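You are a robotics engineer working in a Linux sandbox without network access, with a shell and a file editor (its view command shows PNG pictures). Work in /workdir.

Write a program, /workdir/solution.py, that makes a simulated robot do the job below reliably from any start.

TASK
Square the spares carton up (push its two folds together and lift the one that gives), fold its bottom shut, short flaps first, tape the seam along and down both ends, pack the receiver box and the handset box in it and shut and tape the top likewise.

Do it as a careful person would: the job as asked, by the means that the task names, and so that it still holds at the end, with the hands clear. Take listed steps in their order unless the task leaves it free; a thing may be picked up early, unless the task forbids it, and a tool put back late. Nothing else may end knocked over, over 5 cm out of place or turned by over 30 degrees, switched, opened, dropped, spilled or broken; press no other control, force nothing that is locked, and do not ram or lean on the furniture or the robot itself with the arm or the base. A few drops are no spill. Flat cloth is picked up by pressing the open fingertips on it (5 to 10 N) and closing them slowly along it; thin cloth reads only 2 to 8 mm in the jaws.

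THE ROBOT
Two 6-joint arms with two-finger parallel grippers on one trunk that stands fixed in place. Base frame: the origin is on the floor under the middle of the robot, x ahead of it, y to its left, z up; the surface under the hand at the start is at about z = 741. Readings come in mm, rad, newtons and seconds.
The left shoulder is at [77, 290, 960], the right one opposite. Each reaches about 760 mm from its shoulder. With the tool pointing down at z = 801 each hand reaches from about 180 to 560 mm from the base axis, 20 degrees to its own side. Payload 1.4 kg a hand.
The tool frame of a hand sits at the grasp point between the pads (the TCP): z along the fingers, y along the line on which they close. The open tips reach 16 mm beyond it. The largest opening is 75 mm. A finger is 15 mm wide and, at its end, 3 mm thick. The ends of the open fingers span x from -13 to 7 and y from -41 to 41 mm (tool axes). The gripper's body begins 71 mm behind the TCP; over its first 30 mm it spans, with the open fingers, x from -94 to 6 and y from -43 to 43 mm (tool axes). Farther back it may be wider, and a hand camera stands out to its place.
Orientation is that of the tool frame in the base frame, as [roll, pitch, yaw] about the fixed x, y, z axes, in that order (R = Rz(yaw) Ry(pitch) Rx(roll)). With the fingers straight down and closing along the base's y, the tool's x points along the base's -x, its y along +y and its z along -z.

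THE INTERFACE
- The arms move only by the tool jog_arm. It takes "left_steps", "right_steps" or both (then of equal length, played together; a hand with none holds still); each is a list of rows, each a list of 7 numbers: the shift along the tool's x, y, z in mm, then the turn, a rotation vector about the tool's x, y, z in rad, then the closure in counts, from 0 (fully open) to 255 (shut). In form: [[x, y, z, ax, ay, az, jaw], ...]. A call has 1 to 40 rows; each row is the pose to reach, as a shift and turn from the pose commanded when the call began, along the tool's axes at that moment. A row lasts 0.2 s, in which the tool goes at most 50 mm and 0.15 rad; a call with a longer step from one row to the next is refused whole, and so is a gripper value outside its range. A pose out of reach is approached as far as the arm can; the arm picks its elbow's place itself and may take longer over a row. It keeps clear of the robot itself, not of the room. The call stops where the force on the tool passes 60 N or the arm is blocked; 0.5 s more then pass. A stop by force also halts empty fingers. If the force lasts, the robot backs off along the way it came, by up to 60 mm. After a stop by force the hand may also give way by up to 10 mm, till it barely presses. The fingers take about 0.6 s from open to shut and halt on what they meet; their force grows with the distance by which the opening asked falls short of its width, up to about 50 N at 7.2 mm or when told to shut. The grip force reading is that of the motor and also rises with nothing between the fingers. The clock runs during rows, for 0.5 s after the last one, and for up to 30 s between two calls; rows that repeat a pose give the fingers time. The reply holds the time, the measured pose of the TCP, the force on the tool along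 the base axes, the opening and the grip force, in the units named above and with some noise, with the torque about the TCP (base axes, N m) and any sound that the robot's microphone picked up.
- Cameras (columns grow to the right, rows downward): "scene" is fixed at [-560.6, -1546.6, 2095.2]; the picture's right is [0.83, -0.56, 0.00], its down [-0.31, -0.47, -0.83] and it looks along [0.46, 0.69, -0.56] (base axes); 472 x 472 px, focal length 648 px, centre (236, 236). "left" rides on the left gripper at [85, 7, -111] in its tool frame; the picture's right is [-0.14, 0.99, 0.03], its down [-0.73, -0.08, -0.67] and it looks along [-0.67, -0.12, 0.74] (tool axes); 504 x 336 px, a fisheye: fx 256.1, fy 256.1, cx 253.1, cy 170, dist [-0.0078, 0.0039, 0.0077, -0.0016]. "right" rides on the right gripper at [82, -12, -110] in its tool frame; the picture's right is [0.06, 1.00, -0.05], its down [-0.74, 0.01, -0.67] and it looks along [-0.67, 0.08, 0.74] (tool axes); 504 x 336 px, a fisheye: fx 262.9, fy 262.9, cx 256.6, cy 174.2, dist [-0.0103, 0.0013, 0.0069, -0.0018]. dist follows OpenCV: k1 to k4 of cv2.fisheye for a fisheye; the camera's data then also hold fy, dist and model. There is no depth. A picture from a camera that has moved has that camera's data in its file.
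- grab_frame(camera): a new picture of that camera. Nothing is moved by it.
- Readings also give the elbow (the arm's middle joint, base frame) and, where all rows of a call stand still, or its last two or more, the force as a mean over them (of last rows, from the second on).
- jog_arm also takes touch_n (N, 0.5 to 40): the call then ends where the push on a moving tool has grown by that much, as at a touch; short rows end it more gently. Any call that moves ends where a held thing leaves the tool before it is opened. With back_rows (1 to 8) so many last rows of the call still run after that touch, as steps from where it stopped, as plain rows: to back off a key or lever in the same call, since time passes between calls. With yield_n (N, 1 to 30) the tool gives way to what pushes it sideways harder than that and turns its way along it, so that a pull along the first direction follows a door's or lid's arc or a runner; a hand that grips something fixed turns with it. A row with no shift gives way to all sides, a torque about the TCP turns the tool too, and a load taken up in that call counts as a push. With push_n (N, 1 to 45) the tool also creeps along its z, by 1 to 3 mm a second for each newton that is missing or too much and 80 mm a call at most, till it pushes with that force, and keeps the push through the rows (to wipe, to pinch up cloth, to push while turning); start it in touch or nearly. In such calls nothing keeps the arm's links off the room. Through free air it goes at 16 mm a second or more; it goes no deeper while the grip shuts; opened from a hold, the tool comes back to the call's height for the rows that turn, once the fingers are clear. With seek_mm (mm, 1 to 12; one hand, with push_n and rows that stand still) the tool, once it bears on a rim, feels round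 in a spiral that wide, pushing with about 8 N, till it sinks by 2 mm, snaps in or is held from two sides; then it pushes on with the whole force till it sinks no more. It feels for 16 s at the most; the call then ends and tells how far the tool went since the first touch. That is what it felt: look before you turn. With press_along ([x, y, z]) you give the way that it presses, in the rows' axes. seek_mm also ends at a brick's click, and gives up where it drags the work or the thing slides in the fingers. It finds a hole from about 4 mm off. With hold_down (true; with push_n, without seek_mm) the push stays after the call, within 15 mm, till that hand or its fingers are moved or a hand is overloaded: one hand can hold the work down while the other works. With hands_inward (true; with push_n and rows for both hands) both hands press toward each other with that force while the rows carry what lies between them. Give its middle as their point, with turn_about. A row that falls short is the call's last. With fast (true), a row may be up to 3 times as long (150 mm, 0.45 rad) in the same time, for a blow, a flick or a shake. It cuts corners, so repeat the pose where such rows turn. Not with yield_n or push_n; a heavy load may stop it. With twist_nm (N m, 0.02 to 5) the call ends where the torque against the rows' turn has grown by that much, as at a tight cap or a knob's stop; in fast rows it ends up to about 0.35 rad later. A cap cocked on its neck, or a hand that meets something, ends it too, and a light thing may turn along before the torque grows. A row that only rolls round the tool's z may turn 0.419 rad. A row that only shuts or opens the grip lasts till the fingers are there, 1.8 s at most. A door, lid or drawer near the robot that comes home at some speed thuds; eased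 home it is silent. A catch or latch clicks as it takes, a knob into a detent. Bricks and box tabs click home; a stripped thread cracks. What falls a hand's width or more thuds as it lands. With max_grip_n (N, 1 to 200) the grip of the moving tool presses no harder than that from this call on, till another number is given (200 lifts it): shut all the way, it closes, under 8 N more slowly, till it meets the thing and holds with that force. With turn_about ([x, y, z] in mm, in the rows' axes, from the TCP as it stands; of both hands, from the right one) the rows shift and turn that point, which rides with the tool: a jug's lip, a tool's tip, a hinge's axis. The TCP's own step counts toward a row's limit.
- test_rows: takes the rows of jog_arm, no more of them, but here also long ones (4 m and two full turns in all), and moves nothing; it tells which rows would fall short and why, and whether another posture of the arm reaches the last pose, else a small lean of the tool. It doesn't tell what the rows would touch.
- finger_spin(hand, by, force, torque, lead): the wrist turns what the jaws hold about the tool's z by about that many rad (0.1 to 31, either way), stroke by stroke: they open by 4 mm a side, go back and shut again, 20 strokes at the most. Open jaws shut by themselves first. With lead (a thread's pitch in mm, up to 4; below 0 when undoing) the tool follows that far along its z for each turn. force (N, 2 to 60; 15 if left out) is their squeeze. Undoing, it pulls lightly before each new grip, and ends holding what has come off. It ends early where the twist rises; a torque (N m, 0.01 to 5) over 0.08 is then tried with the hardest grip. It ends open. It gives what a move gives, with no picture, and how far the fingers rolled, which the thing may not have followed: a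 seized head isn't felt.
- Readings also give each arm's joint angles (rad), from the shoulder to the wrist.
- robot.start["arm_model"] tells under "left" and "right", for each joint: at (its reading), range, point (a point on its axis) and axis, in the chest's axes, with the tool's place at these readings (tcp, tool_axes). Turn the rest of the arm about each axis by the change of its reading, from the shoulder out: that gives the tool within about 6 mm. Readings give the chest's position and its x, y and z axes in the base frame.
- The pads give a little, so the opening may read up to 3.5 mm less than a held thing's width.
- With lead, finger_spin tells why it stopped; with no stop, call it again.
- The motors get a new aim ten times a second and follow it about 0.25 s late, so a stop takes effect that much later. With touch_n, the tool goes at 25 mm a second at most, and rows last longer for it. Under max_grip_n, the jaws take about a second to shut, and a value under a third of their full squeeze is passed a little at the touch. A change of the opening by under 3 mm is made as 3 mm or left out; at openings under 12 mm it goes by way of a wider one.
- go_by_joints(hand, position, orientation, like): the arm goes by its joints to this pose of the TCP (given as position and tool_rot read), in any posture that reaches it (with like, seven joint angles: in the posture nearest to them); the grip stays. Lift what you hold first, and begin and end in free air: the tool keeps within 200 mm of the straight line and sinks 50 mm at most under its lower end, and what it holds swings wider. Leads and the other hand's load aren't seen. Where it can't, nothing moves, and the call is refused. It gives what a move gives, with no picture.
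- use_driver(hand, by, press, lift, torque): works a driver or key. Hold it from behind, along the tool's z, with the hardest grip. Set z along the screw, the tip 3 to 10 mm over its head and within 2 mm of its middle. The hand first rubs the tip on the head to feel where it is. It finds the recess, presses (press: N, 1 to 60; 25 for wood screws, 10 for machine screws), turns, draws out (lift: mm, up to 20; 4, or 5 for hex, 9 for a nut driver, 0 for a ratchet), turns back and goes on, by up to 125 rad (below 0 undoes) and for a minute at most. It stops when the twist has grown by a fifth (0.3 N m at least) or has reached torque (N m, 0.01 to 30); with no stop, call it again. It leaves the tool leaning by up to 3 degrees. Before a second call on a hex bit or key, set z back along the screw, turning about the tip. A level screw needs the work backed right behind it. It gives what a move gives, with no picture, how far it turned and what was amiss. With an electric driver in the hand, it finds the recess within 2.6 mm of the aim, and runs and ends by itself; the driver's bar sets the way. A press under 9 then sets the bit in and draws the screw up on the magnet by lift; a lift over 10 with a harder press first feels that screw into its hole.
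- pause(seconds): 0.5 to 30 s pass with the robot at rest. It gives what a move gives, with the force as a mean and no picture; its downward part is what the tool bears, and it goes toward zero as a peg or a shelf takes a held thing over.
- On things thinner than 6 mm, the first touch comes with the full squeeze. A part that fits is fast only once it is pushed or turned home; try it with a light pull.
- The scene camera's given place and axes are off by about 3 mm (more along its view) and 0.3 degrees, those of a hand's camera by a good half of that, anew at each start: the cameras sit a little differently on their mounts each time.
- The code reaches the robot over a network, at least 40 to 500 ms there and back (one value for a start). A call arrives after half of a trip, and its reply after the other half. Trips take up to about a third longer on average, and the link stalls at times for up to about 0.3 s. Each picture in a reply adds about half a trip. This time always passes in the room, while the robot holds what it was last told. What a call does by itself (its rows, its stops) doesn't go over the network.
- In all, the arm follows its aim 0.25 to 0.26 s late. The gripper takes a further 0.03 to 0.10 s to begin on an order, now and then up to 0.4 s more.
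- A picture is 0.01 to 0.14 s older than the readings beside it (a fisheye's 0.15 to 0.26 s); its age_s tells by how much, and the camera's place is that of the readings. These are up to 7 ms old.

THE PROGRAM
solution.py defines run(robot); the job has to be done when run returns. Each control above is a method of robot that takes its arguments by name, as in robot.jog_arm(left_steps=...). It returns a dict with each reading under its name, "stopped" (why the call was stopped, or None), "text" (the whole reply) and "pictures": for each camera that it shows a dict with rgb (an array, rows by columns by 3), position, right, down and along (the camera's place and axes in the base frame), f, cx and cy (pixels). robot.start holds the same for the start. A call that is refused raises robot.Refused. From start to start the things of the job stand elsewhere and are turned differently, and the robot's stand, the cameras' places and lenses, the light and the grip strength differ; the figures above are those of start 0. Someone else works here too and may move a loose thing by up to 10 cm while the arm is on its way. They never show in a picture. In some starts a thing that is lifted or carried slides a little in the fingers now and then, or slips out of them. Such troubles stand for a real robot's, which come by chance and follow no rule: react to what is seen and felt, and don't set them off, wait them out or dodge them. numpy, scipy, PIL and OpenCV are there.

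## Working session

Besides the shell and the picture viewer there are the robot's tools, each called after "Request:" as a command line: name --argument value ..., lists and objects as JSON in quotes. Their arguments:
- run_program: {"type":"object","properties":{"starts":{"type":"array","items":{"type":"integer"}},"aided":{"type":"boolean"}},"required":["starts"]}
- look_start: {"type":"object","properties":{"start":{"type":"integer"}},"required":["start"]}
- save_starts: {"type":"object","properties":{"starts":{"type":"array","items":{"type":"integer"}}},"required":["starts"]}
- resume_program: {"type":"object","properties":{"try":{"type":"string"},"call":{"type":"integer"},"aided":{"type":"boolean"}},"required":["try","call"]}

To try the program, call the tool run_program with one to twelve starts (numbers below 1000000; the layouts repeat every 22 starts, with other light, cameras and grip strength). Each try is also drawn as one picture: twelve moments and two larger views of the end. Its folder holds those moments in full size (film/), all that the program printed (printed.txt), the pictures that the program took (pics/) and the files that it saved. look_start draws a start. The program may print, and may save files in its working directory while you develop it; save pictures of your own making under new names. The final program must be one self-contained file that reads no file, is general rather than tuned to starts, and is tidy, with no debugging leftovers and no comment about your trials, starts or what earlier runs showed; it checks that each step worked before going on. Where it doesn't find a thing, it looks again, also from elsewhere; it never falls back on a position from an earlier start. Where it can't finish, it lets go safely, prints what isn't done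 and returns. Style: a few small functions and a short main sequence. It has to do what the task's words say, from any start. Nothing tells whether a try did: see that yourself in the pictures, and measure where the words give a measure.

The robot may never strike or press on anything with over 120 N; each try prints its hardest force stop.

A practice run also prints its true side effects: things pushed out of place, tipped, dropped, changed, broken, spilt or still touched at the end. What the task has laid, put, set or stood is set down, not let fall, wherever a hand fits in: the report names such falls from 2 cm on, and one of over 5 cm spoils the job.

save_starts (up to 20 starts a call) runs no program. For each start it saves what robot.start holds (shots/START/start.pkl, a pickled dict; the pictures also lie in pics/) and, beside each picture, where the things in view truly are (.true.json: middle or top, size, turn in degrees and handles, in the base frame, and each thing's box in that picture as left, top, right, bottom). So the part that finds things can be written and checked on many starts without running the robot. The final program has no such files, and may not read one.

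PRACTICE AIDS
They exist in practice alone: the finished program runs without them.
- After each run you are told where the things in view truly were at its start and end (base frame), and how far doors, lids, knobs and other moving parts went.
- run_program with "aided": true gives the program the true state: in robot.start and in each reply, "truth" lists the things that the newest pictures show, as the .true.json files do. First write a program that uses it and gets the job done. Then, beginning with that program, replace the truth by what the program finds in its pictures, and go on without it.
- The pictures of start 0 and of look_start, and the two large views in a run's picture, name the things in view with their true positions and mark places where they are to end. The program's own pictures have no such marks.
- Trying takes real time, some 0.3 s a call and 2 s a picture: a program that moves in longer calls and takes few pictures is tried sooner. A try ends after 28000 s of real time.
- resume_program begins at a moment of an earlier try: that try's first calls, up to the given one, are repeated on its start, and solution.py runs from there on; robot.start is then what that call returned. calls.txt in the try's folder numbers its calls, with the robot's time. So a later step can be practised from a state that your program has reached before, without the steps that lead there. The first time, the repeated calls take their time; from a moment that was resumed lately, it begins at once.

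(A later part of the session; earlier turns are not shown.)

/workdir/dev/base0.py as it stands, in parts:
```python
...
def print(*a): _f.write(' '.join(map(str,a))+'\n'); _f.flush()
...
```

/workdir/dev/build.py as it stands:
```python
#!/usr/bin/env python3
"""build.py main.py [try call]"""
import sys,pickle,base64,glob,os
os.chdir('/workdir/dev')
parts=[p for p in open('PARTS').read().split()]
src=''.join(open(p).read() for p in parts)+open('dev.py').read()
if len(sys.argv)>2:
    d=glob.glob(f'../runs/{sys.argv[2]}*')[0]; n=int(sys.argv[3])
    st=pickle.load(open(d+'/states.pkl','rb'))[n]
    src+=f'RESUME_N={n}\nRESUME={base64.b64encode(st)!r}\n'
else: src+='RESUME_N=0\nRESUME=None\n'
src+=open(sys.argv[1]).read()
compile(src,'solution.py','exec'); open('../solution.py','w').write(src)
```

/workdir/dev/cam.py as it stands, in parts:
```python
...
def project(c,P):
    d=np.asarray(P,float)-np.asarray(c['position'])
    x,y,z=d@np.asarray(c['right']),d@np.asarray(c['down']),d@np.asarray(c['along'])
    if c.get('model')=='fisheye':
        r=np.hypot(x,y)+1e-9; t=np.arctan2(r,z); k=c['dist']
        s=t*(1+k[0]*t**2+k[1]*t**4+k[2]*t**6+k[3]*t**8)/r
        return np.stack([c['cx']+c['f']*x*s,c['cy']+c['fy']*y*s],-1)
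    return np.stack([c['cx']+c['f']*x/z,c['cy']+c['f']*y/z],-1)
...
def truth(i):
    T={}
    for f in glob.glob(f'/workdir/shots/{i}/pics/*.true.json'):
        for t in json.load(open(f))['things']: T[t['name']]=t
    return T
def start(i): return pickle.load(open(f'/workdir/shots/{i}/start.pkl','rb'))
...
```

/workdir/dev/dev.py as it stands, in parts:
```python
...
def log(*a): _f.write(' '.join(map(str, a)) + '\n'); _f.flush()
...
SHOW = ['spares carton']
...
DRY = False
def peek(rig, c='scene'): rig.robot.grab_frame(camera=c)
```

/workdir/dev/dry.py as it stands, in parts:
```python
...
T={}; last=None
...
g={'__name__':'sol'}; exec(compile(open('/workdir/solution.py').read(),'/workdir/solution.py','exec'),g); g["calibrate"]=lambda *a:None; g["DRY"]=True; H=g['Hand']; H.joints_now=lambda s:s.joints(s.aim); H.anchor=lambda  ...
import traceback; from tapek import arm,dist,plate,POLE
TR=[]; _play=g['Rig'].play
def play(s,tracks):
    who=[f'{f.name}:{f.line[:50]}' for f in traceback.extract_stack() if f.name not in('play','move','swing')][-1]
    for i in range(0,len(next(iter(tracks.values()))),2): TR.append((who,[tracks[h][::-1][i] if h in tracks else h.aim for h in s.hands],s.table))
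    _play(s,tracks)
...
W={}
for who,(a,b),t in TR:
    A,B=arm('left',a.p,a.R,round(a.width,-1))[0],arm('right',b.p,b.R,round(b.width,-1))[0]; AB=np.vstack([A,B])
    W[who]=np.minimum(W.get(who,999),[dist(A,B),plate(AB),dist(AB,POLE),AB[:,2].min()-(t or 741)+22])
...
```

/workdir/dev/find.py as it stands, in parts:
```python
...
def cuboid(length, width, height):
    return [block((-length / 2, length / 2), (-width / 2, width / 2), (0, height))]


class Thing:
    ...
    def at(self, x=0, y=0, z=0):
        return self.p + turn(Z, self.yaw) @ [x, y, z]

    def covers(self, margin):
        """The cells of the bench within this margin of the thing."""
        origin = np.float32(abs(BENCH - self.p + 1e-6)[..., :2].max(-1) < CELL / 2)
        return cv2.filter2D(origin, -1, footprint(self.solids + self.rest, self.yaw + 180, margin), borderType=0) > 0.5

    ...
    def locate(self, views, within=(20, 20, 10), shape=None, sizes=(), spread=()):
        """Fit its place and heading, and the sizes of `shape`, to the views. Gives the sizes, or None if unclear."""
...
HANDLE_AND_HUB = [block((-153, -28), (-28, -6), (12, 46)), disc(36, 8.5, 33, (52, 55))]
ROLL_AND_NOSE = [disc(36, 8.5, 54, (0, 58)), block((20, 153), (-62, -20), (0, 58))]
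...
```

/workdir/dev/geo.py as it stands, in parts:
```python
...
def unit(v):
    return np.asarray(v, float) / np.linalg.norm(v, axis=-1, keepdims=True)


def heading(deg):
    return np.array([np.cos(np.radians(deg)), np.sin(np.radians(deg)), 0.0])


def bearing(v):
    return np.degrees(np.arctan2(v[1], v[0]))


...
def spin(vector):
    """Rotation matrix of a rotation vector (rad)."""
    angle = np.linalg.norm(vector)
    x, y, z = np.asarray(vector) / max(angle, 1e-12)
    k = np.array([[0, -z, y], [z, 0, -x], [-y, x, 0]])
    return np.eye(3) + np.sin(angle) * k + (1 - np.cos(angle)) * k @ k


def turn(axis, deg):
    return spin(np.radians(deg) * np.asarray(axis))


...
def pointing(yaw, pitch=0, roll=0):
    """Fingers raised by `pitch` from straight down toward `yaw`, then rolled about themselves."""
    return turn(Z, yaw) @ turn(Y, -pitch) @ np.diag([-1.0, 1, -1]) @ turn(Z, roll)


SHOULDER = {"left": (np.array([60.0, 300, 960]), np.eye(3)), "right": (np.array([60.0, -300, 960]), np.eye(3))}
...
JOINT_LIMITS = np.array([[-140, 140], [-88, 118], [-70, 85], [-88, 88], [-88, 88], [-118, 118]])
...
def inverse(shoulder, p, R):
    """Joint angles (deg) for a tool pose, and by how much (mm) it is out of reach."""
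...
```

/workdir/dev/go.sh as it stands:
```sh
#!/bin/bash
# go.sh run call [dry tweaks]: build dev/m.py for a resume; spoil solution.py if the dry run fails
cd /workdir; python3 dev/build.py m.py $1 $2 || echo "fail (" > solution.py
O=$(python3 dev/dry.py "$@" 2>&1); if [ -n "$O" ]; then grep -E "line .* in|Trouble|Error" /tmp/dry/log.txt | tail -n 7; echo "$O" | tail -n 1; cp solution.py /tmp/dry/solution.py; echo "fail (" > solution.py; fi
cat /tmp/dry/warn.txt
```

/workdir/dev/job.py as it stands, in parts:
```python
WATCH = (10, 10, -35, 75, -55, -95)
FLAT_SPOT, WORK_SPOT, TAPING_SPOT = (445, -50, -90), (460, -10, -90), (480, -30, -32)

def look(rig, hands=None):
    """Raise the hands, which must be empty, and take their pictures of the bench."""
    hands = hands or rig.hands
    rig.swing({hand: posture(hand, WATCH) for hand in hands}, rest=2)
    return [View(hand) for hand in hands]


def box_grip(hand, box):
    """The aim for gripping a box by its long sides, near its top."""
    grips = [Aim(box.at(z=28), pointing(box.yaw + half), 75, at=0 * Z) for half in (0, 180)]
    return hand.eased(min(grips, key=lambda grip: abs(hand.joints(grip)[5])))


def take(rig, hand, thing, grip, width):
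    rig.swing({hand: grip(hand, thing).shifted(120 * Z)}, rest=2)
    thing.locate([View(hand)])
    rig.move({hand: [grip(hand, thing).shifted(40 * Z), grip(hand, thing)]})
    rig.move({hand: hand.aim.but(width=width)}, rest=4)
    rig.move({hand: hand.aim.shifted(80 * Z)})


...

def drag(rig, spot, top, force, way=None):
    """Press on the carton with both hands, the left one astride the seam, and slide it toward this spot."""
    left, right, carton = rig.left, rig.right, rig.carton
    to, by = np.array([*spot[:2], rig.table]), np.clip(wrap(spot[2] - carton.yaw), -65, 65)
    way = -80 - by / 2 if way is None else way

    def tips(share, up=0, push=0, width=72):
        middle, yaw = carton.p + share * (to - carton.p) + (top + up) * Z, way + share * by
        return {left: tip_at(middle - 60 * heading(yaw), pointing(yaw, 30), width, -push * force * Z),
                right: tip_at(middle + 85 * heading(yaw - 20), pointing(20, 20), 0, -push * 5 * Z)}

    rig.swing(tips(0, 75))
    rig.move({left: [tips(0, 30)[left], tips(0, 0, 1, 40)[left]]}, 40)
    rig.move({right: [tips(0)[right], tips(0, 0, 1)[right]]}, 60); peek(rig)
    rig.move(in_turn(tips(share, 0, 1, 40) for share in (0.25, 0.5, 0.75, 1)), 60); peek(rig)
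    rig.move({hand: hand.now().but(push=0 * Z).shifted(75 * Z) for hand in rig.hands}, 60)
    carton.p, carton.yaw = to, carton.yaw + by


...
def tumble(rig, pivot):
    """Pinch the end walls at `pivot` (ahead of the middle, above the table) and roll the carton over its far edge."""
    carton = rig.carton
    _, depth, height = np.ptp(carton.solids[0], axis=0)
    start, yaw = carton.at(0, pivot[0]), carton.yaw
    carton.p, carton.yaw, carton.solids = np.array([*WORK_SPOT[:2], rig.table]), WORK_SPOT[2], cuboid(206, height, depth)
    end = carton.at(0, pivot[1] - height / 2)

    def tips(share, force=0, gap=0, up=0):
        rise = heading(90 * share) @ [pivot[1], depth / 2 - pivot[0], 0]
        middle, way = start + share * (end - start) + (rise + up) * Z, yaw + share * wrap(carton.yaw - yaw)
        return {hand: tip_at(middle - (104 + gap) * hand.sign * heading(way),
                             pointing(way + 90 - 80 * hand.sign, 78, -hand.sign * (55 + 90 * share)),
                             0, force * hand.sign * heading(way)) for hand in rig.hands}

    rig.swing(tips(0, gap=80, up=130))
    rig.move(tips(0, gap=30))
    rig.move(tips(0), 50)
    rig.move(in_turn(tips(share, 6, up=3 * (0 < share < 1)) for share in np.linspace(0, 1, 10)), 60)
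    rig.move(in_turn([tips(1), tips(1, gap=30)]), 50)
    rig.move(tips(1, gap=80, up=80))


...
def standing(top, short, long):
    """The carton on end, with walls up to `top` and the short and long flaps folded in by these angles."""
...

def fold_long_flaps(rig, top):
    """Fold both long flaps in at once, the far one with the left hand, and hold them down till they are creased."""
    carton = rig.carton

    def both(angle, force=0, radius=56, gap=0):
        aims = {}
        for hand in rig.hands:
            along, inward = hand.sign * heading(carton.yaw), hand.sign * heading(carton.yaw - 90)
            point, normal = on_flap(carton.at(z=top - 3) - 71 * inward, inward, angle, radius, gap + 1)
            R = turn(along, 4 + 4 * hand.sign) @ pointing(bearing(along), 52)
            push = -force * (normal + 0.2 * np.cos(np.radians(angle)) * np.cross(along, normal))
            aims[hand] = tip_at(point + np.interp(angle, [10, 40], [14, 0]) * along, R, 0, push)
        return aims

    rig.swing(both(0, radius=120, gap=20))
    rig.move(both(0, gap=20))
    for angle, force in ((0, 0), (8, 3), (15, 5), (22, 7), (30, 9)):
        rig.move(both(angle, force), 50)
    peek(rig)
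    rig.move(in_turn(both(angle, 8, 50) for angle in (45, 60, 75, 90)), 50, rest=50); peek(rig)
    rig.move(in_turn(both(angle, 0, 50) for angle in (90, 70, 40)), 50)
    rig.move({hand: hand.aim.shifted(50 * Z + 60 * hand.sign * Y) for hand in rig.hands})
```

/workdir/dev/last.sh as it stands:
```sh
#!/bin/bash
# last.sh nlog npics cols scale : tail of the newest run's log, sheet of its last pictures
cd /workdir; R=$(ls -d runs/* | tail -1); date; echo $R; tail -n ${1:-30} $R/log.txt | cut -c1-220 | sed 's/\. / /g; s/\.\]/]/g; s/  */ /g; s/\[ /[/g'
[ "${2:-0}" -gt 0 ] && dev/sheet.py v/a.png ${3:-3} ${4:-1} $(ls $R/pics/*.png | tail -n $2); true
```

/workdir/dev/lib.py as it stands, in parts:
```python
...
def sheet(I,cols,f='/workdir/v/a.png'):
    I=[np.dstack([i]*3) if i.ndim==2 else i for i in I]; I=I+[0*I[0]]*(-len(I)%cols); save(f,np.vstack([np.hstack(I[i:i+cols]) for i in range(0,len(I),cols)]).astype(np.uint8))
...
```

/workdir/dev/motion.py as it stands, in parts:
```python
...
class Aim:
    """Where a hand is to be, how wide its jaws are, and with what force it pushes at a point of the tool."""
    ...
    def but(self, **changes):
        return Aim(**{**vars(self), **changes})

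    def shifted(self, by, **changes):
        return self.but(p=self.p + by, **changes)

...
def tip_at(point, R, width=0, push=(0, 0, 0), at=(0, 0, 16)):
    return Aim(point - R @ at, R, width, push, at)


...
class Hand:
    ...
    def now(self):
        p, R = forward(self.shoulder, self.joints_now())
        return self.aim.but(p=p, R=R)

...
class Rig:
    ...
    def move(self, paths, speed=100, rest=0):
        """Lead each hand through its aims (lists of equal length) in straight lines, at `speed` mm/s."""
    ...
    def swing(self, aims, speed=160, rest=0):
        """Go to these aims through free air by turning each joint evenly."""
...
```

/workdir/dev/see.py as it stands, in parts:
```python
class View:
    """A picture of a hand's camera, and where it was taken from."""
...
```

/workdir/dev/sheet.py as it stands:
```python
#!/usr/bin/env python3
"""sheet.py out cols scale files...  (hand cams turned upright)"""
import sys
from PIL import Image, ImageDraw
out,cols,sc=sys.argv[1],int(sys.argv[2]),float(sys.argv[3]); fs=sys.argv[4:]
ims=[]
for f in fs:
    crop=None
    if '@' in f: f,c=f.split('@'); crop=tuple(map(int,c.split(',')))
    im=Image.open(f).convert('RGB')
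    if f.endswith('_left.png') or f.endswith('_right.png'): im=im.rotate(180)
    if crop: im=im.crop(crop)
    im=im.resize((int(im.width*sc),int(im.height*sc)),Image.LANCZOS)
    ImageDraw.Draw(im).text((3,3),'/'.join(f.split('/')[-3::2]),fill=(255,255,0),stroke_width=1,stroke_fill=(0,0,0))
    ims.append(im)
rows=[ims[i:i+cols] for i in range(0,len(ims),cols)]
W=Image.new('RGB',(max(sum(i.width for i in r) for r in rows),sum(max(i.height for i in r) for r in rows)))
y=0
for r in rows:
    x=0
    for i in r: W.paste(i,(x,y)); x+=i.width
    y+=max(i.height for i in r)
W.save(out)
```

```bash
cd /workdir && python3 - <<'E'
s=open('dev/job.py').read()
i=s.index('def fold_long_flaps')
s=s[:i]+'''def fold_long_flaps(rig, top):
    """Pinch each long flap at its left end and roll it in; by this grip the carton also goes to the taping spot."""
    left, carton = rig.left, rig.carton

    def pinch(side, angle=0, width=0, back=0, force=0):
        inward = heading(carton.yaw + 90 * side)
        M = turn(np.cross(Z, inward), angle)
        return Aim(carton.at(-88 - back, z=top - 4) - 72 * inward + M @ (54 * Z), M @ pointing(carton.yaw, 65),
                   width, -force * Z, 0 * Z)

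    rig.swing({left: pinch(1, 0, 36, 70).shifted(60 * Z)})
    for side, spot in ((1, FOLDING_SPOT), (-1, TAPING_SPOT)):
        rig.move({left: [pinch(side, 0, 36, 55), pinch(side, 0, 36)]})
        rig.move({left: pinch(side)}, rest=3)
        carton.put_at(FOLDING_SPOT)
        rig.move({left: pinch(side)}); peek(rig)
        rig.move({left: [pinch(side, angle, force=10) for angle in (0, 25, 50, 80)]}, 80, rest=40); peek(rig)
        rig.move({left: pinch(side, 45)})
        carton.put_at(spot)
        rig.move({left: [pinch(side, 45), pinch(side, 45, 24)]}, rest=2)
        rig.move({left: pinch(side, 45, 24, 55)}); peek(rig)
    rig.move({left: left.aim.shifted(90 * Z)})
'''
s=s.replace("FLAT_SPOT, WORK_SPOT, TAPING_SPOT = (445, -50, -90), (460, -10, -90), (480, -30, -32)","FLAT_SPOT, WORK_SPOT, FOLDING_SPOT, TAPING_SPOT = (445, -50, -90), (460, -10, -90), (515, -110, -42), (480, -30, -32)")
s=s.replace("carton.p, carton.yaw, carton.solids = np.array([*WORK_SPOT[:2], rig.table]), WORK_SPOT[2], cuboid(206, height, depth)","carton.put_at(WORK_SPOT)\n    carton.solids = cuboid(206, height, depth)")
open('dev/job.py','w').write(s)
s=open('dev/find.py').read()
s=s.replace('''    def covers(self, margin):''','''    def put_at(self, spot):
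        self.p, self.yaw = np.array([*spot[:2], self.rig.table]), spot[2]

    def covers(self, margin):''')
open('dev/find.py','w').write(s)
E
cat > dev/m.py <<'E'
def main(rig):
    L,Rh,c=rig.left,rig.right,rig.carton
    c.put_at((465.8,-15.5,-88.4))
    fold_long_flaps(rig,174); c.locate(look(rig),(60,60,25),lambda b:standing(174,88,b),(40,),(50,))
E
dev/go.sh 069 129
```

```text
(no output)
```

Request:
resume_program --try "069_start18" --call 129 --aided true

```text
start 18: the program ran to its end; ended at 373 s after 27 calls; force stops 0; side effects: none; picture: runs/070_start18/film.png
truly, at the start (base frame, mm): spares carton middle [400.0, -87.0, 737.0], turned -86.0 degrees; receiver box middle [541.0, 118.0, 754.0], turned 78.0 degrees; spares carton inside top [355.0, -90.0, 808.0], turned -86.0 degrees; handset box middle [370.0, 162.0, 751.0], turned 178.0 degrees; spares carton back wall middle [408.0, -227.0, 745.0], turned to 178.0 degrees (shut 90.0, open 0.0); spares carton back bottom flap middle [322.0, -232.0, 745.0], turned to 0.0 degrees (shut 90.0, open 0.0); spares carton front bottom flap middle [314.0, -93.0, 737.0], turned to 0.0 degrees (shut 90.0, open 0.0); spares carton left wall middle [398.0, -57.0, 743.0], turned to 2.0 degrees (shut 90.0, open 0.0); spares carton left bottom flap middle [316.0, -62.0, 743.0], turned to 0.0 degrees (shut 90.0, open 0.0); spares carton back top flap middle [494.0, -222.0, 745.0], turned to 0.0 degrees (shut 90.0, open 0.0); spares carton front top flap middle [486.0, -82.0, 737.0], turned to 0.0 degrees (shut 90.0, open 0.0); spares carton left top flap middle [480.0, -52.0, 743.0], turned to 0.0 degrees (shut 90.0, open 0.0); carton leaflet middle [798.0, -151.0, 868.0],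 turned -107.0 degrees
truly, at the end (base frame, mm): spares carton middle [445.0, -101.0, 856.0], turned -32.0 degrees; receiver box middle [556.0, 333.0, 754.0], turned 180.0 degrees; spares carton inside top [483.0, -40.0, 901.0], turned -32.0 degrees; handset box middle [324.0, 389.0, 751.0], turned -179.0 degrees; spares carton front bottom flap middle [459.0, -79.0, 932.0], turned to 45.9 degrees (shut 90.0, open 0.0); spares carton back bottom flap middle [508.0, -1.0, 932.0], turned to 45.5 degrees (shut 90.0, open 0.0); spares carton right bottom flap middle [540.0, -75.0, 904.0], turned to 87.9 degrees (shut 90.0, open 0.0); spares carton left bottom flap middle [427.0, -5.0, 905.0], turned to 86.3 degrees (shut 90.0, open 0.0)
truly, parts that move: spares carton back wall turns from 90 (shut) to 0 (open) degrees: 178 at the start, 89.1 to 178 on the way, 90.1 at the end; spares carton back bottom flap turns from 90 (shut) to 0 (open) degrees: 0 at the start, -1.2 to 81.1 on the way, 45.5 at the end; spares carton front bottom flap turns from 90 (shut) to 0 (open) degrees: 0 at the start, -0.5 to 80.9 on the way, 45.9 at the end; spares carton left wall turns from 90 (shut) to 0 (open) degrees: 2 at the start, 2 to 90.9 on the way, 89.9 at the end; spares carton left bottom flap turns from 90 (shut) to 0 (open) degrees: 0 at the start, 0 to 120.4 on the way, 86.3 at the end; spares carton back top flap turns from 90 (shut) to 0 (open) degrees: 0 at the start, 0 to 1.5 on the way, 1.5 at the end; spares carton front top flap turns from 90 (shut) to 0 (open) degrees: 0 at the start, -0.2 to 1.1 on the way, 1.1 at the end; spares carton left top flap turns from 90 (shut) to 0 (open) degrees: 0 at the start, 0 to 0.9 on the way, 0.9 at the end
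```

```bash
cd /workdir && dev/last.sh 60 8 4 0.8
```

```text
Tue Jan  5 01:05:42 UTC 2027
runs/070_start18
#130 jog_ 304.9 L [389 140 1020] e [0.3 0.3 0.7] [0 -0 0] w36 f [-0.2 -0.3 -0.1]
 lB=84 lW=88 rB=88 rW=88 spa[390, -19, 856]y-87t90
#131 jog_ 307.1 L [391 70 960] e [-0.5 -0.2 -0.7] [-0 0 -0] w36 f [0 0.4 0.2]
#132 jog_ 308.7 L [391 70 960] e [0.2 -0.6 -0.4] [-0 0 0] w3 f [-0.1 0.7 0.1]
 lB=84 lW=88 rB=88 rW=88 spa[391, -19, 856]y-88t90
#133 jog_ 311.8 L [401 -105 960] e [-0.7 0.6 -1.3] [0 0 -0] w3 f [0 0 -0]
 lB=84 lW=88 rB=88 rW=88 spa[464, -163, 857]y-41t90
#134 grab scene
#135 jog_ 320.7 L [437 -65 915] e [-2 -1.6 1.9] [-1 1 -1] w3 f [0.8 0.1 -10.5]
 fB=81 lB=89 lW=88 rB=89 rW=88 spa[464, -163, 856]y-42t90
#136 jog_ 328.5 L [437 -65 915] e [-1.9 -1.6 1.9] [-1 1 -1] w3 f [0.8 0.1 -10.5]
#137 grab scene
#138 jog_ 331.4 L [427 -76 944] e [-0.9 -0.9 -0.3] [-0 0 0] w3 f [-0.1 0.6 0.2]
 fB=45 lB=88 lW=88 rB=88 rW=88 spa[465, -163, 856]y-42t90
#139 jog_ 333.0 L [427 -76 944] e [-0.3 -0.8 0.3] [-0 0 -0] w25 f [0.2 0.3 0.2]
#140 jog_ 334.3 L [386 -39 944] e [0.3 -0.2 -1.4] [0 0 -0] w25 f [-0.3 0.8 0.4]
#141 grab scene
#142 jog_ 338.2 L [498 2 960] e [-0.1 0.3 -0.3] [0 0 0] w35 f [-0 -0.2 -0 ]
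#143 jog_ 339.9 L [498 2 960] e [0.1 0 -0.1] [0 0 0] w3 f [0.4 -0.4 0 ]
 fB=45 lB=88 lW=88 rB=88 rW=88 spa[465, -164, 856]y-41t90
#144 jog_ 340.7 L [498 2 960] e [0.1 0 -0.1] [0 0 0] w3 f [0.4 -0.4 0 ]
#145 grab scene
#146 jog_ 349.7 L [462 -37 915] e [-0.4 -7.8 2.2] [-0 -1 -2] w3 f [-1 1.5 -10.8]
 bB=81 fB=46 lB=89 lW=91 rB=89 rW=91 spa[467, -179, 859]y-43t90
#147 jog_ 357.4 L [462 -37 915] e [-0.4 -7.8 2.2] [-0 -1 -2] w3 f [-1 1.5 -10.8]
 bB=81 fB=46 lB=89 lW=91 rB=89 rW=91 spa[467, -179, 858]y-43t90
#148 grab scene
#149 jog_ 360.3 L [472 -26 944] e [0.1 -0.7 -0.2] [0 -0 -0] w3 f [-0.7 0.2 -0.1]
 bB=46 fB=46 lB=86 lW=90 rB=88 rW=90 spa[470, -168, 857]y-41t90
#150 jog_ 362.8 L [423 45 944] e [-0.5 -0.1 -0.8] [0 -0 -0] w25 f [-0.2 0.1 -0.2]
 bB=46 fB=46 lB=86 lW=90 rB=88 rW=90 spa[445, -101, 856]y-32t90
#151 jog_ 364.0 L [377 74 944] e [-0.1 0.2 0.7] [-0 -0 0] w25 f [0.4 -0.1 -0.4]
#152 grab scene
#153 jog_ 365.9 L [377 74 1034] e [-0.2 0.9 0.9] [0 0 0] w25 f [0.9 -0.2 -0.1]
#154 jog_ 372.7 L [445 198 1279] e [2.9 0.5 -2.2] [-0 0 0] w0 f [-1.1 0.7 0.1] R [447 -185 1275] e [-0.2 -0.2 -1.5] [-0 0 0] w0 f [0.2 -0.1 0.2]
 bB=46 fB=46 lB=86 rB=88 spa[445, -101, 856]y-32t90
#155 grab left
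#156 grab right
 SEEN carton [485.4 -39.7] -32.3 err [1.9 0.3] -0.3 clarity 0.83
 SIZES [48.5]
```

View /workdir/v/a.png

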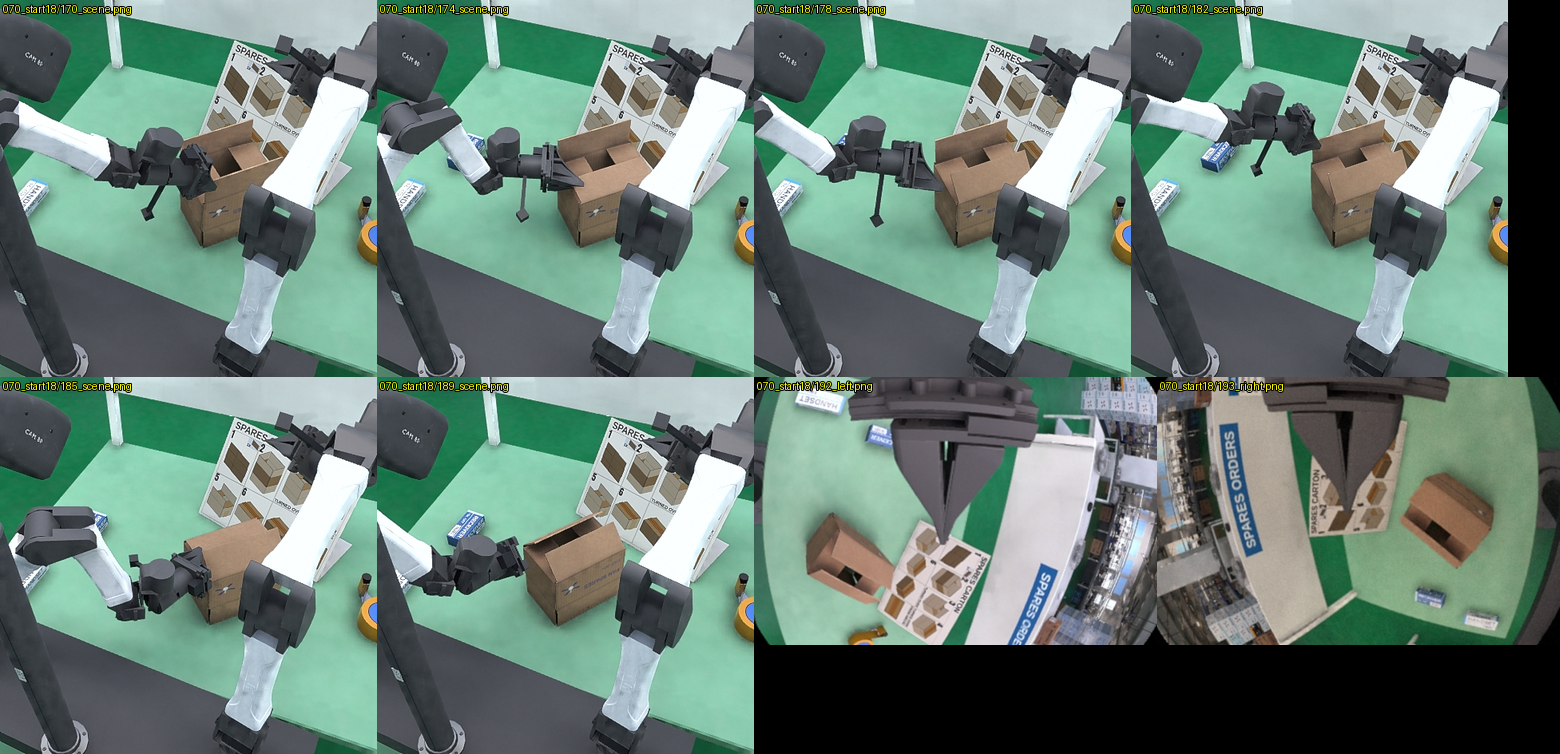

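```bash
cd /workdir && cat >> dev/job.py <<'E'


ROLLER, GUN_MIDDLE, GUN_GRIP, HAND_ON_GUN = np.array([142, -51, 29]), np.array([17, -6, 29]), (-50, -17, 26), pointing(180, -12)


def gun_grip(hand, gun):
    return Aim(gun.at(*GUN_GRIP), turn(Z, gun.yaw) @ HAND_ON_GUN, 50, at=0 * Z)


def tape(rig, top):
    """Hold the long flaps down and roll one strip up the right end, along the seam and down the left end."""
    left, right, carton = rig.left, rig.right, rig.carton
    u = heading(carton.yaw)

    def roller(along, up, lean, push=0 * Z):
        """The gun with its roller here and its nose down, leaning back by `lean` against the way it goes."""
        R = turn(Z, carton.yaw) @ turn(Y, 90 + lean) @ turn(X, 90) @ HAND_ON_GUN
        return tip_at(carton.at(along, z=top + up), R, 0, push, (ROLLER - GUN_GRIP) @ HAND_ON_GUN)

    def astride(up, width, push=0 * Z):
        return tip_at(carton.at(-60, z=top + up), pointing(carton.yaw, 30), width, push)

    def beside(up, push=0 * Z):
        return tip_at(carton.at(-10, 50, top + up), turn(u, -28) @ pointing(carton.yaw, 25), 0, push)

    rig.swing({left: astride(85, 72), right: roller(150, 30, 8)}); tr(rig); peek(rig, 'left')
    rig.move({left: [astride(36, 66), astride(20, 44, -10 * Z), astride(0, 36, -18 * Z)]}, 40)
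    rig.move({right: [roller(130, -60, 8), roller(114, -60, 8)]}, 60); tr(rig)
    rig.move({left: astride(0, 36, 4 * u - 18 * Z), right: roller(114, -60, 8, -5 * u)}, 40); tr(rig); peek(rig)
    rig.move({right: roller(114, -8, 8, -5 * u)}, 40); tr(rig)
    rig.move({left: astride(0, 36, -18 * Z), right: roller(114, -8, 8, -u)}, 40); tr(rig)
    rig.move({right: [roller(114, 12, 8), roller(94, 12, 8, -Z), roller(94, 12, 8, -5 * Z)]}, 40); tr(rig)
    rig.move({right: roller(20, 12, 8, -6 * Z)}, 40); tr(rig); peek(rig)
    rig.move({left: [astride(0, 36), astride(20, 36), beside(20), beside(0), beside(0, -20 * Z)]}, 60); peek(rig)
    rig.move({right: [roller(-40, 12, -25, -6 * Z), roller(-94, 12, -55, -5 * Z)]}, 50); tr(rig); peek(rig)
    rig.move({right: [roller(-94, 12, -55, -Z), roller(-114, 12, -55), roller(-114, -8, -55, u)]}, 40); tr(rig)
    rig.move({left: beside(0, -4 * u - 20 * Z), right: roller(-114, -8, -55, 5 * u)}, 40); tr(rig)
    rig.move({right: roller(-114, -60, -55, 5 * u)}, 40); tr(rig); peek(rig)
    rig.move({right: roller(-114, -60, -36, 5 * u)}, 40); tr(rig); peek(rig)
    rig.move({left: beside(0, -20 * Z), right: roller(-114, -60, -36)}, 40)
    rig.move({right: roller(-140, -60, -36)}, 60)
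    rig.move({left: [beside(0), beside(80)]}, 60); peek(rig)
E
cat >> dev/dev.py <<'E'
def tr(rig):
    if DRY: return
    t = rig.robot.T['blue tape gun']; c = np.array(t['centre']); h = np.array(t['handles'][0]) - c; a = rig.right.now()
    G = a.R @ HAND_ON_GUN.T; e = np.cross(unit(G @ [-94, -17, 0]), unit(h)); p = c + spin(e) @ G @ [142, -51, 0]
    t = rig.robot.T['spares carton']; C = turn(Z, t['yaw'])
    log('   ROLLER in carton', (p - t['centre']) @ C - [0, 70, 0] * np.sign(-np.sin(np.radians(t['yaw']))).astype(int) * 1 if 0 else (p - t['centre']) @ C, 'z %.0f' % p[2], 'err in gun', (p - a.p) @ G - ROLLER + GUN_GRIP, np.degrees(e @ G), 'c', (c - a.p) @ G + GUN_GRIP - 29 * Z)
E
python3 - <<'E'
s=open('/workdir/dev/dev.py').read()
s=s.replace("(p - t['centre']) @ C - [0, 70, 0] * np.sign(-np.sin(np.radians(t['yaw']))).astype(int) * 1 if 0 else (p - t['centre']) @ C","((p - t['centre']) @ C - 70 * Y)[:2]")
open('/workdir/dev/dev.py','w').write(s)
s=open('/workdir/dev/dry.py').read()
s=s.replace("from tapek import arm,dist,plate,POLE","from tapek import arm,dist,plate,POLE,GUN").replace("for h in s.hands],s.table))","for h in s.hands],s.table,s.right.weight>3))").replace("for who,(a,b),t in TR:","for who,(a,b),t,gun in TR:").replace("[0]; AB=np.vstack([A,B])","[0]\n    if gun: B=np.vstack([B,b.p+(GUN+g['ROLLER']-g['GUN_GRIP'])@g['HAND_ON_GUN']@b.R.T])\n    AB=np.vstack([A,B])")
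open('/workdir/dev/dry.py','w').write(s)
E
cat > dev/m.py <<'E'
def main(rig):
    L,Rh,c,g=rig.left,rig.right,rig.carton,rig.gun
    c.put_at((485.4,-39.7,-32.3)); g.put_at((558,-539,61)); g.solids,g.rest=HANDLE_AND_HUB,ROLL_AND_NOSE
    take(rig,Rh,g,gun_grip,0); Rh.weight,Rh.weight_at=4,(GUN_MIDDLE-GUN_GRIP)@HAND_ON_GUN
    peek(rig); tr(rig)
    rig.move({Rh:Rh.aim.shifted([-80,80,100])}); tr(rig)
    tape(rig,174)
E
dev/go.sh 070 156
```

```text
EASED 16 right take:rig.swing({hand: grip(hand, thing).shifted(120 * Z
EASED 12 right take:rig.move({hand: [grip(hand, thing).shifted(40 * Z)
EASED 2 right take:rig.move({hand: hand.aim.shifted(80 * Z)})
EASED 2 left tape:rig.move({left: [beside(0), beside(80)]}, 60); pee
```

```bash
cd /workdir && cat > /tmp/a.py <<'E'
import sys; sys.path.insert(0,'/workdir/dev')
from lib import *
from cam import truth
def room(side,p,R):
    j,b=inverse(SHOULDER[side],p,R); return round(((j-JOINT_LIMITS.T)*[[1],[-1]]).min()-b)
for s in range(22):
    try: t=truth(s)['blue tape gun']
    except Exception as e: print(s,'-'); continue
    p=np.array(t['centre'])+turn(Z,t['yaw'])@[-50,-17,-3]; R=turn(Z,t['yaw'])@HAND_ON_GUN
    print(s,t['centre'][:2],t['yaw'],'r %.0f'%np.hypot(p[0]-60,p[1]+300),'rel %.0f'%(t['yaw']-bearing(p-[60,-300,0])),room('right',p,R),room('right',p+40*Z,R))
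E
python3 /tmp/a.py
```

```text
0 [470.0, -513.0] 56.0 r 476 rel 90 32 26
1 -
2 [491.0, -517.0] 31.0 r 473 rel 64 11 11
3 -
4 [540.0, -496.0] 19.0 r 494 rel 47 -9 -9
5 -
6 -
7 -
8 -
9 [591.0, -473.0] -16.0 r 509 rel 4 -57 -57
10 -
11 -
12 -
13 [443.0, -619.0] 30.0 r 500 rel 76 23 23
14 [472.0, -540.0] 44.0 r 482 rel 80 28 28
15 -
16 [580.0, -513.0] 46.0 r 562 rel 74 -14 -19
17 -
18 -
19 [503.0, -358.0] 2.0 r 401 rel 13 -46 -46
20 -
21 -
```

```bash
cd /workdir && cut -c1-200 dev/layouts.py | head -40; ls shots runs | tr '\n' ' '
```

```text
from cam import *
from geo import *
import sys
def rect(c,yaw,a0,a1,b):
    u,v=heading(yaw)[:2],heading(yaw+90)[:2]; c=np.array(c[:2])
    return np.array([c+a0*u-b*v,c+a1*u-b*v,c+a1*u+b*v,c+a0*u+b*v])
def alltruth(i):
    T={}
    for d in glob.glob('/workdir/shots/*'):
        n=int(d.split('/')[-1])
        if n%22==i: T.update(truth(n))
    return T
if __name__=='__main__':
  ims=[]; s=0.2
  for i in range(22):
    T=alltruth(i); im=np.full((200,290,3),255,np.uint8)
    px=lambda P:np.round(np.c_[(550-P[:,1])*s,(980-P[:,0])*s]).astype(np.int32)
    for y in range(-800,501,100): cv2.line(im,*px(np.array([[0,y],[1000,y]])).tolist(),(170,170,170) if y==0 else (232,232,232))
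    for x in range(0,1000,100): cv2.line(im,*px(np.array([[x,-900],[x,550]])).tolist(),(170,170,170) if x==500 else (232,232,232))
    o=[i]
    for n,col in(('spares carton',(190,130,70)),('receiver box',(0,0,200)),('handset box',(0,160,160)),('blue tape gun',(255,100,0)),('carton leaflet',(90,90,90))):
        if n not in T: continue
        t=T[n]; a,b=t['size'][0]/2,t['size'][1]/2
        P=rect(t['centre'],t['yaw'],-100,240,120) if n=='spares carton' else rect(t['centre'],t['yaw'],-a,a,b)
        cv2.polylines(im,[px(P)],True,col); cv2.circle(im,px((P[1:2]+P[2:3])/2)[0].tolist(),2,col,-1)
        o+=[n[:3],[int(x) for x in t['centre'][:2]],int(t['yaw'])]
    print(*o)
    cv2.putText(im,str(i),(3,15),0,.5,(0,0,0)); im[:,-1]=0; im[-1]=0; ims.append(im)
  ims+=[ims[0]*0]*3
  save('../v/layouts.png',np.vstack([np.hstack(ims[i:i+5]) for i in range(0,25,5)]))
runs: 003_start0 004_start0 005_start18 006_start18 007_start18 008_start19 009_start19 010_start19 011_start19 013_start19 014_start18 015_start18 016_start18 017_start18 018_start18 019_start18 020_start18 021_start18 022_start18 023_start18 023_start3 024_start18 025_start18 026_start18 027_start18 028_start18 029_start18 030_start18 031_start18 032_start18 033_start18 034_start18 035_start18 036_start18 037_start18 038_start18 039_start18 040_start18 041_start18 042_start18 043_start18 044_start18 045_start18 046_start18 047_start18 048_start18 049_start18 050_start18 051_start18 052_start18 053_start18 054_start0 054_start18 054_start5 054_start9 055_start0 055_start13 056_start13 056_start19 056_start2 056_start5 057_start13 058_start13 059_start18 060_start18 061_start18 062_start18 063_start18 064_start18 065_start18 066_start18 067_start18 068_start18 069_start18 070_start18  shots: 0 1 10 11 12 13 14 15 16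 17 18 19 2 20 21 22 27 3 35 4 44 49 5 57 6 7 8 9 
```

```bash
cd /workdir && cat > /tmp/b.py <<'E'
import sys; sys.path.insert(0,'/workdir/dev')
from lib import *
from layouts import alltruth
from cam import start
I=[]
for s in range(22):
    p=start(s)['pictures']['scene']
    P=np.dstack(np.meshgrid(np.arange(950.,100,-5),np.arange(650.,-950,-5),[745.],indexing='ij'))
    d=(P-p['position'])@np.c_[p['right'],p['down'],p['along']]
    im=cv2.remap(p['rgb'],(p['f']*d[...,:2]/d[...,2:]+[p['cx'],p['cy']]).astype(np.float32),None,1)
    px=lambda x,y:(int((650-y)/5),int((950-x)/5))
    for y in(-300,300): cv2.circle(im,px(60,y),112,(255,0,0))
    cv2.rectangle(im,px(330,-330),px(640,170),(255,255,0)); cv2.putText(im,str(s),(3,15),0,.5,(255,0,255),2); I.append(im)
sheet(I,5)
E
python3 /tmp/b.py
```

```text
(no output)
```

View /workdir/v/a.png

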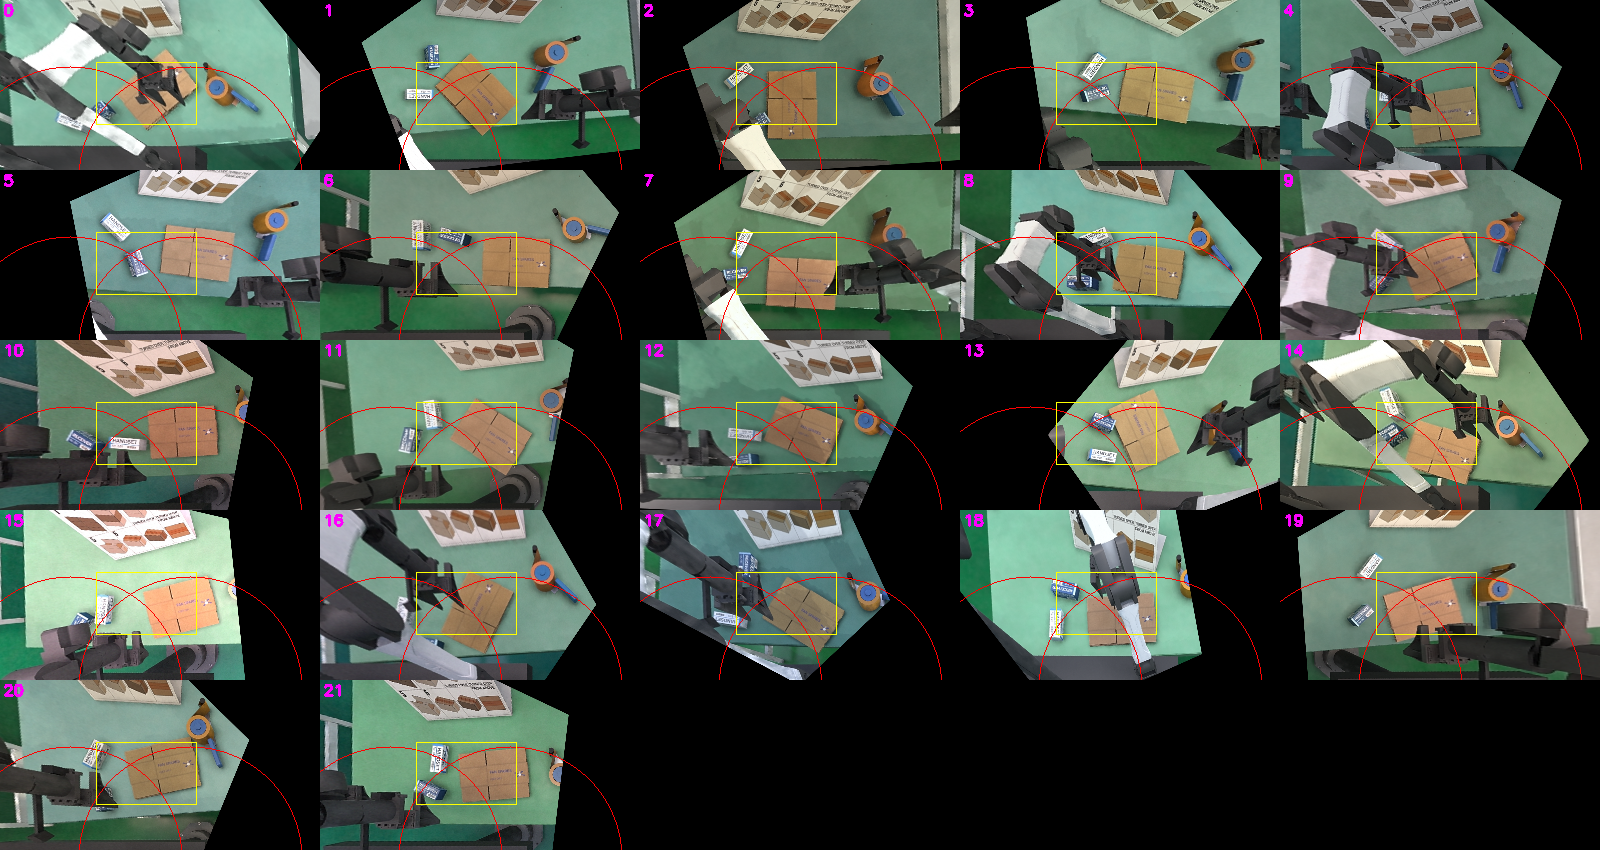

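```bash
cd /workdir && python3 - <<'E'
s=open('dev/job.py').read()
i,j=s.index('def box_grip'),s.index('def drag')
s=s[:i]+'''def grips(hand, thing, spot):
    """Aims for one and the same grip on the thing where it is and at this spot, with the hand as upright as can be."""
    def at(x, y, yaw, half, lean):
        p = [x, y, hand.rig.table] + turn(Z, yaw) @ thing.grip
        for tilt in sorted(range(-50, 51, 5), key=abs):
            aim = Aim(p, turn(heading(yaw), tilt) @ pointing(yaw + half, lean), 75, at=0 * Z)
            if hand.room(aim.shifted(30 * Z)) > 6:
                return abs(tilt) + abs(lean) / 4, aim
        return 999, aim

    options = [(*at(*thing.p[:2], thing.yaw, half, lean), *at(*spot, half, lean))
               for half in (0, 180) for lean in range(-40, 41, 10)]
    return min(options, key=lambda option: sum(option[::2]))[1::2]


def take(rig, hand, thing, grip):
    """Look at the thing from close by and lift it by the aim that `grip` then gives."""
    rig.swing({hand: grip().shifted(130 * Z)}, rest=2)
    thing.locate([View(hand)])
    aim = grip()
    rig.move({hand: [aim.shifted(45 * Z), aim]})
    rig.move({hand: aim.but(width=thing.squeeze)}, rest=4)
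    hand.weight, hand.weight_at = thing.weight, (thing.at(z=25) - aim.p) @ aim.R
    rig.move({hand: hand.aim.shifted(90 * Z)})


def put(rig, hand, aim):
    """Set what the hand holds down by this aim."""
    aim = aim.but(width=hand.aim.width)
    rig.swing({hand: aim.shifted(90 * Z)})
    rig.move({hand: aim})
    hand.weight = 0
    rig.move({hand: aim.but(width=75)}, rest=2)
    rig.move({hand: hand.aim.shifted(130 * Z)})


def carry(rig, hand, thing, spot):
    take(rig, hand, thing, lambda: grips(hand, thing, spot)[0])
    put(rig, hand, grips(hand, thing, spot)[1])
    thing.put_at(spot)


'''+s[j:]
s=s.replace('''def gun_grip(hand, gun):
    return Aim(gun.at(*GUN_GRIP), turn(Z, gun.yaw) @ HAND_ON_GUN, 50, at=0 * Z)''','''def gun_grip(gun):
    return Aim(gun.at(*GUN_GRIP), turn(Z, gun.yaw) @ HAND_ON_GUN, 75, at=0 * Z)''')
s=s.replace("ROLLER, GUN_MIDDLE, GUN_GRIP, HAND_ON_GUN = np.array([142, -51, 29]), np.array([17, -6, 29]), (-50, -17, 26), pointing(180, -12)","GUN_SPOT = (490, -550, 56)\nROLLER, GUN_GRIP, HAND_ON_GUN = np.array([142, -51, 29]), (-50, -17, 26), pointing(180, -12)")
open('dev/job.py','w').write(s)
E
cat > dev/m.py <<'E'
SHOW.append('blue tape gun')
def main(rig):
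    L,Rh,c,g=rig.left,rig.right,rig.carton,rig.gun
    c.put_at((485.4,-39.7,-32.3)); g.put_at((558,-539,61)); g.solids,g.rest=HANDLE_AND_HUB,ROLL_AND_NOSE
    g.grip,g.squeeze,g.weight=GUN_GRIP,0,4
    for b in rig.boxes: b.grip,b.squeeze,b.weight=(0,0,28),44,2.5
    carry(rig,Rh,g,GUN_SPOT)
    take(rig,Rh,g,lambda:gun_grip(g)); SHOW.pop()
    peek(rig); tr(rig)
    rig.move({Rh:Rh.aim.shifted([-60,60,100])}); tr(rig)
    tape(rig,174)
E
dev/go.sh 070 156
```

```text
NEAR arms/plate/pole/table+22 [543.  29. 257.  -6.] take:rig.move({hand: hand.aim.shifted(90 * Z)})
NEAR arms/plate/pole/table+22 [545.  30. 257. -19.] put:rig.move({hand: aim})
EASED 6 right take:rig.swing({hand: grip().shifted(130 * Z)}, rest=2)
EASED 2 right take:rig.move({hand: hand.aim.shifted(90 * Z)})
EASED 4 right put:rig.move({hand: hand.aim.shifted(130 * Z)})
EASED 2 left tape:rig.move({left: [beside(0), beside(80)]}, 60); pee
```

Request:
resume_program --try "070_start18" --call 156 --aided true

```text
start 18: the program ran to its end; ended at 471 s after 41 calls; force stops 0; side effects: sp gun is still touched; picture: runs/071_start18/film.png
truly, at the start (base frame, mm): spares carton middle [400.0, -87.0, 737.0], turned -86.0 degrees; receiver box middle [541.0, 118.0, 754.0], turned 78.0 degrees; spares carton inside top [355.0, -90.0, 808.0], turned -86.0 degrees; handset box middle [370.0, 162.0, 751.0], turned 178.0 degrees; spares carton back wall middle [408.0, -227.0, 745.0], turned to 178.0 degrees (shut 90.0, open 0.0); spares carton back bottom flap middle [322.0, -232.0, 745.0], turned to 0.0 degrees (shut 90.0, open 0.0); spares carton front bottom flap middle [314.0, -93.0, 737.0], turned to 0.0 degrees (shut 90.0, open 0.0); spares carton left wall middle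 [398.0, -57.0, 743.0], turned to 2.0 degrees (shut 90.0, open 0.0); spares carton left bottom flap middle [316.0, -62.0, 743.0], turned to 0.0 degrees (shut 90.0, open 0.0); spares carton back top flap middle [494.0, -222.0, 745.0], turned to 0.0 degrees (shut 90.0, open 0.0); spares carton front top flap middle [486.0, -82.0, 737.0], turned to 0.0 degrees (shut 90.0, open 0.0); spares carton left top flap middle [480.0, -52.0, 743.0], turned to 0.0 degrees (shut 90.0, open 0.0); carton leaflet middle [798.0, -151.0, 868.0], turned -107.0 degrees
truly, at the end (base frame, mm): spares carton middle [392.0, 38.0, 856.0], turned -82.0 degrees; receiver box middle [556.0, 333.0, 754.0], turned 180.0 degrees; spares carton inside top [463.0, 48.0, 901.0], turned -82.0 degrees; handset box middle [324.0, 389.0, 751.0], turned -179.0 degrees; blue tape gun middle [321.0, 49.0, 998.0], turned -41.0 degrees; spares carton back bottom flap middle [507.0, 47.0, 928.0], turned to 53.2 degrees (shut 90.0, open 0.0); spares carton right bottom flap middle [474.0, -21.0, 904.0], turned to 88.7 degrees (shut 90.0, open 0.0); spares carton front bottom flap middle [421.0, 42.0, 928.0], turned to 53.0 degrees (shut 90.0, open 0.0); spares carton left bottom flap middle [453.0, 110.0, 904.0], turned to 88.7 degrees (shut 90.0, open 0.0); spares carton back wall middle [535.0, 51.0, 856.0], turned to 92.8 degrees (shut 90.0, open 0.0); spares carton right wall middle [477.0, -56.0, 856.0], turned to 87.2 degrees (shut 90.0, open 0.0); spares carton left wall middle [450.0, 145.0, 856.0], turned to 87.2 degrees (shut 90.0, open 0.0); spares carton right top flap middle [477.0, -56.0, 774.0], turned to 0.1 degrees (shut 90.0, open 0.0); spares carton front top flap middle [392.0, 38.0,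 770.0], turned to 0.9 degrees (shut 90.0, open 0.0); spares carton left top flap middle [450.0, 145.0, 774.0], turned to 0.9 degrees (shut 90.0, open 0.0); carton leaflet middle [798.0, -151.0, 868.0], turned -107.0 degrees
truly, parts that move: spares carton back wall turns from 90 (shut) to 0 (open) degrees: 178 at the start, 89.1 to 178 on the way, 92.8 at the end; spares carton back bottom flap turns from 90 (shut) to 0 (open) degrees: 0 at the start, -1.2 to 90.4 on the way, 53.2 at the end; spares carton front bottom flap turns from 90 (shut) to 0 (open) degrees: 0 at the start, -0.5 to 90.4 on the way, 53 at the end; spares carton left wall turns from 90 (shut) to 0 (open) degrees: 2 at the start, 2 to 90.9 on the way, 87.2 at the end; spares carton left bottom flap turns from 90 (shut) to 0 (open) degrees: 0 at the start, 0 to 90.2 on the way, 88.7 at the end; spares carton back top flap turns from 90 (shut) to 0 (open) degrees: 0 at the start, 0 to 1.5 on the way, 1.5 at the end; spares carton front top flap turns from 90 (shut) to 0 (open) degrees: 0 at the start, -10.3 to 1.1 on the way, 0.9 at the end; spares carton left top flap turns from 90 (shut) to 0 (open) degrees: 0 at the start, 0 to 0.9 on the way, 0.9 at the end
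```

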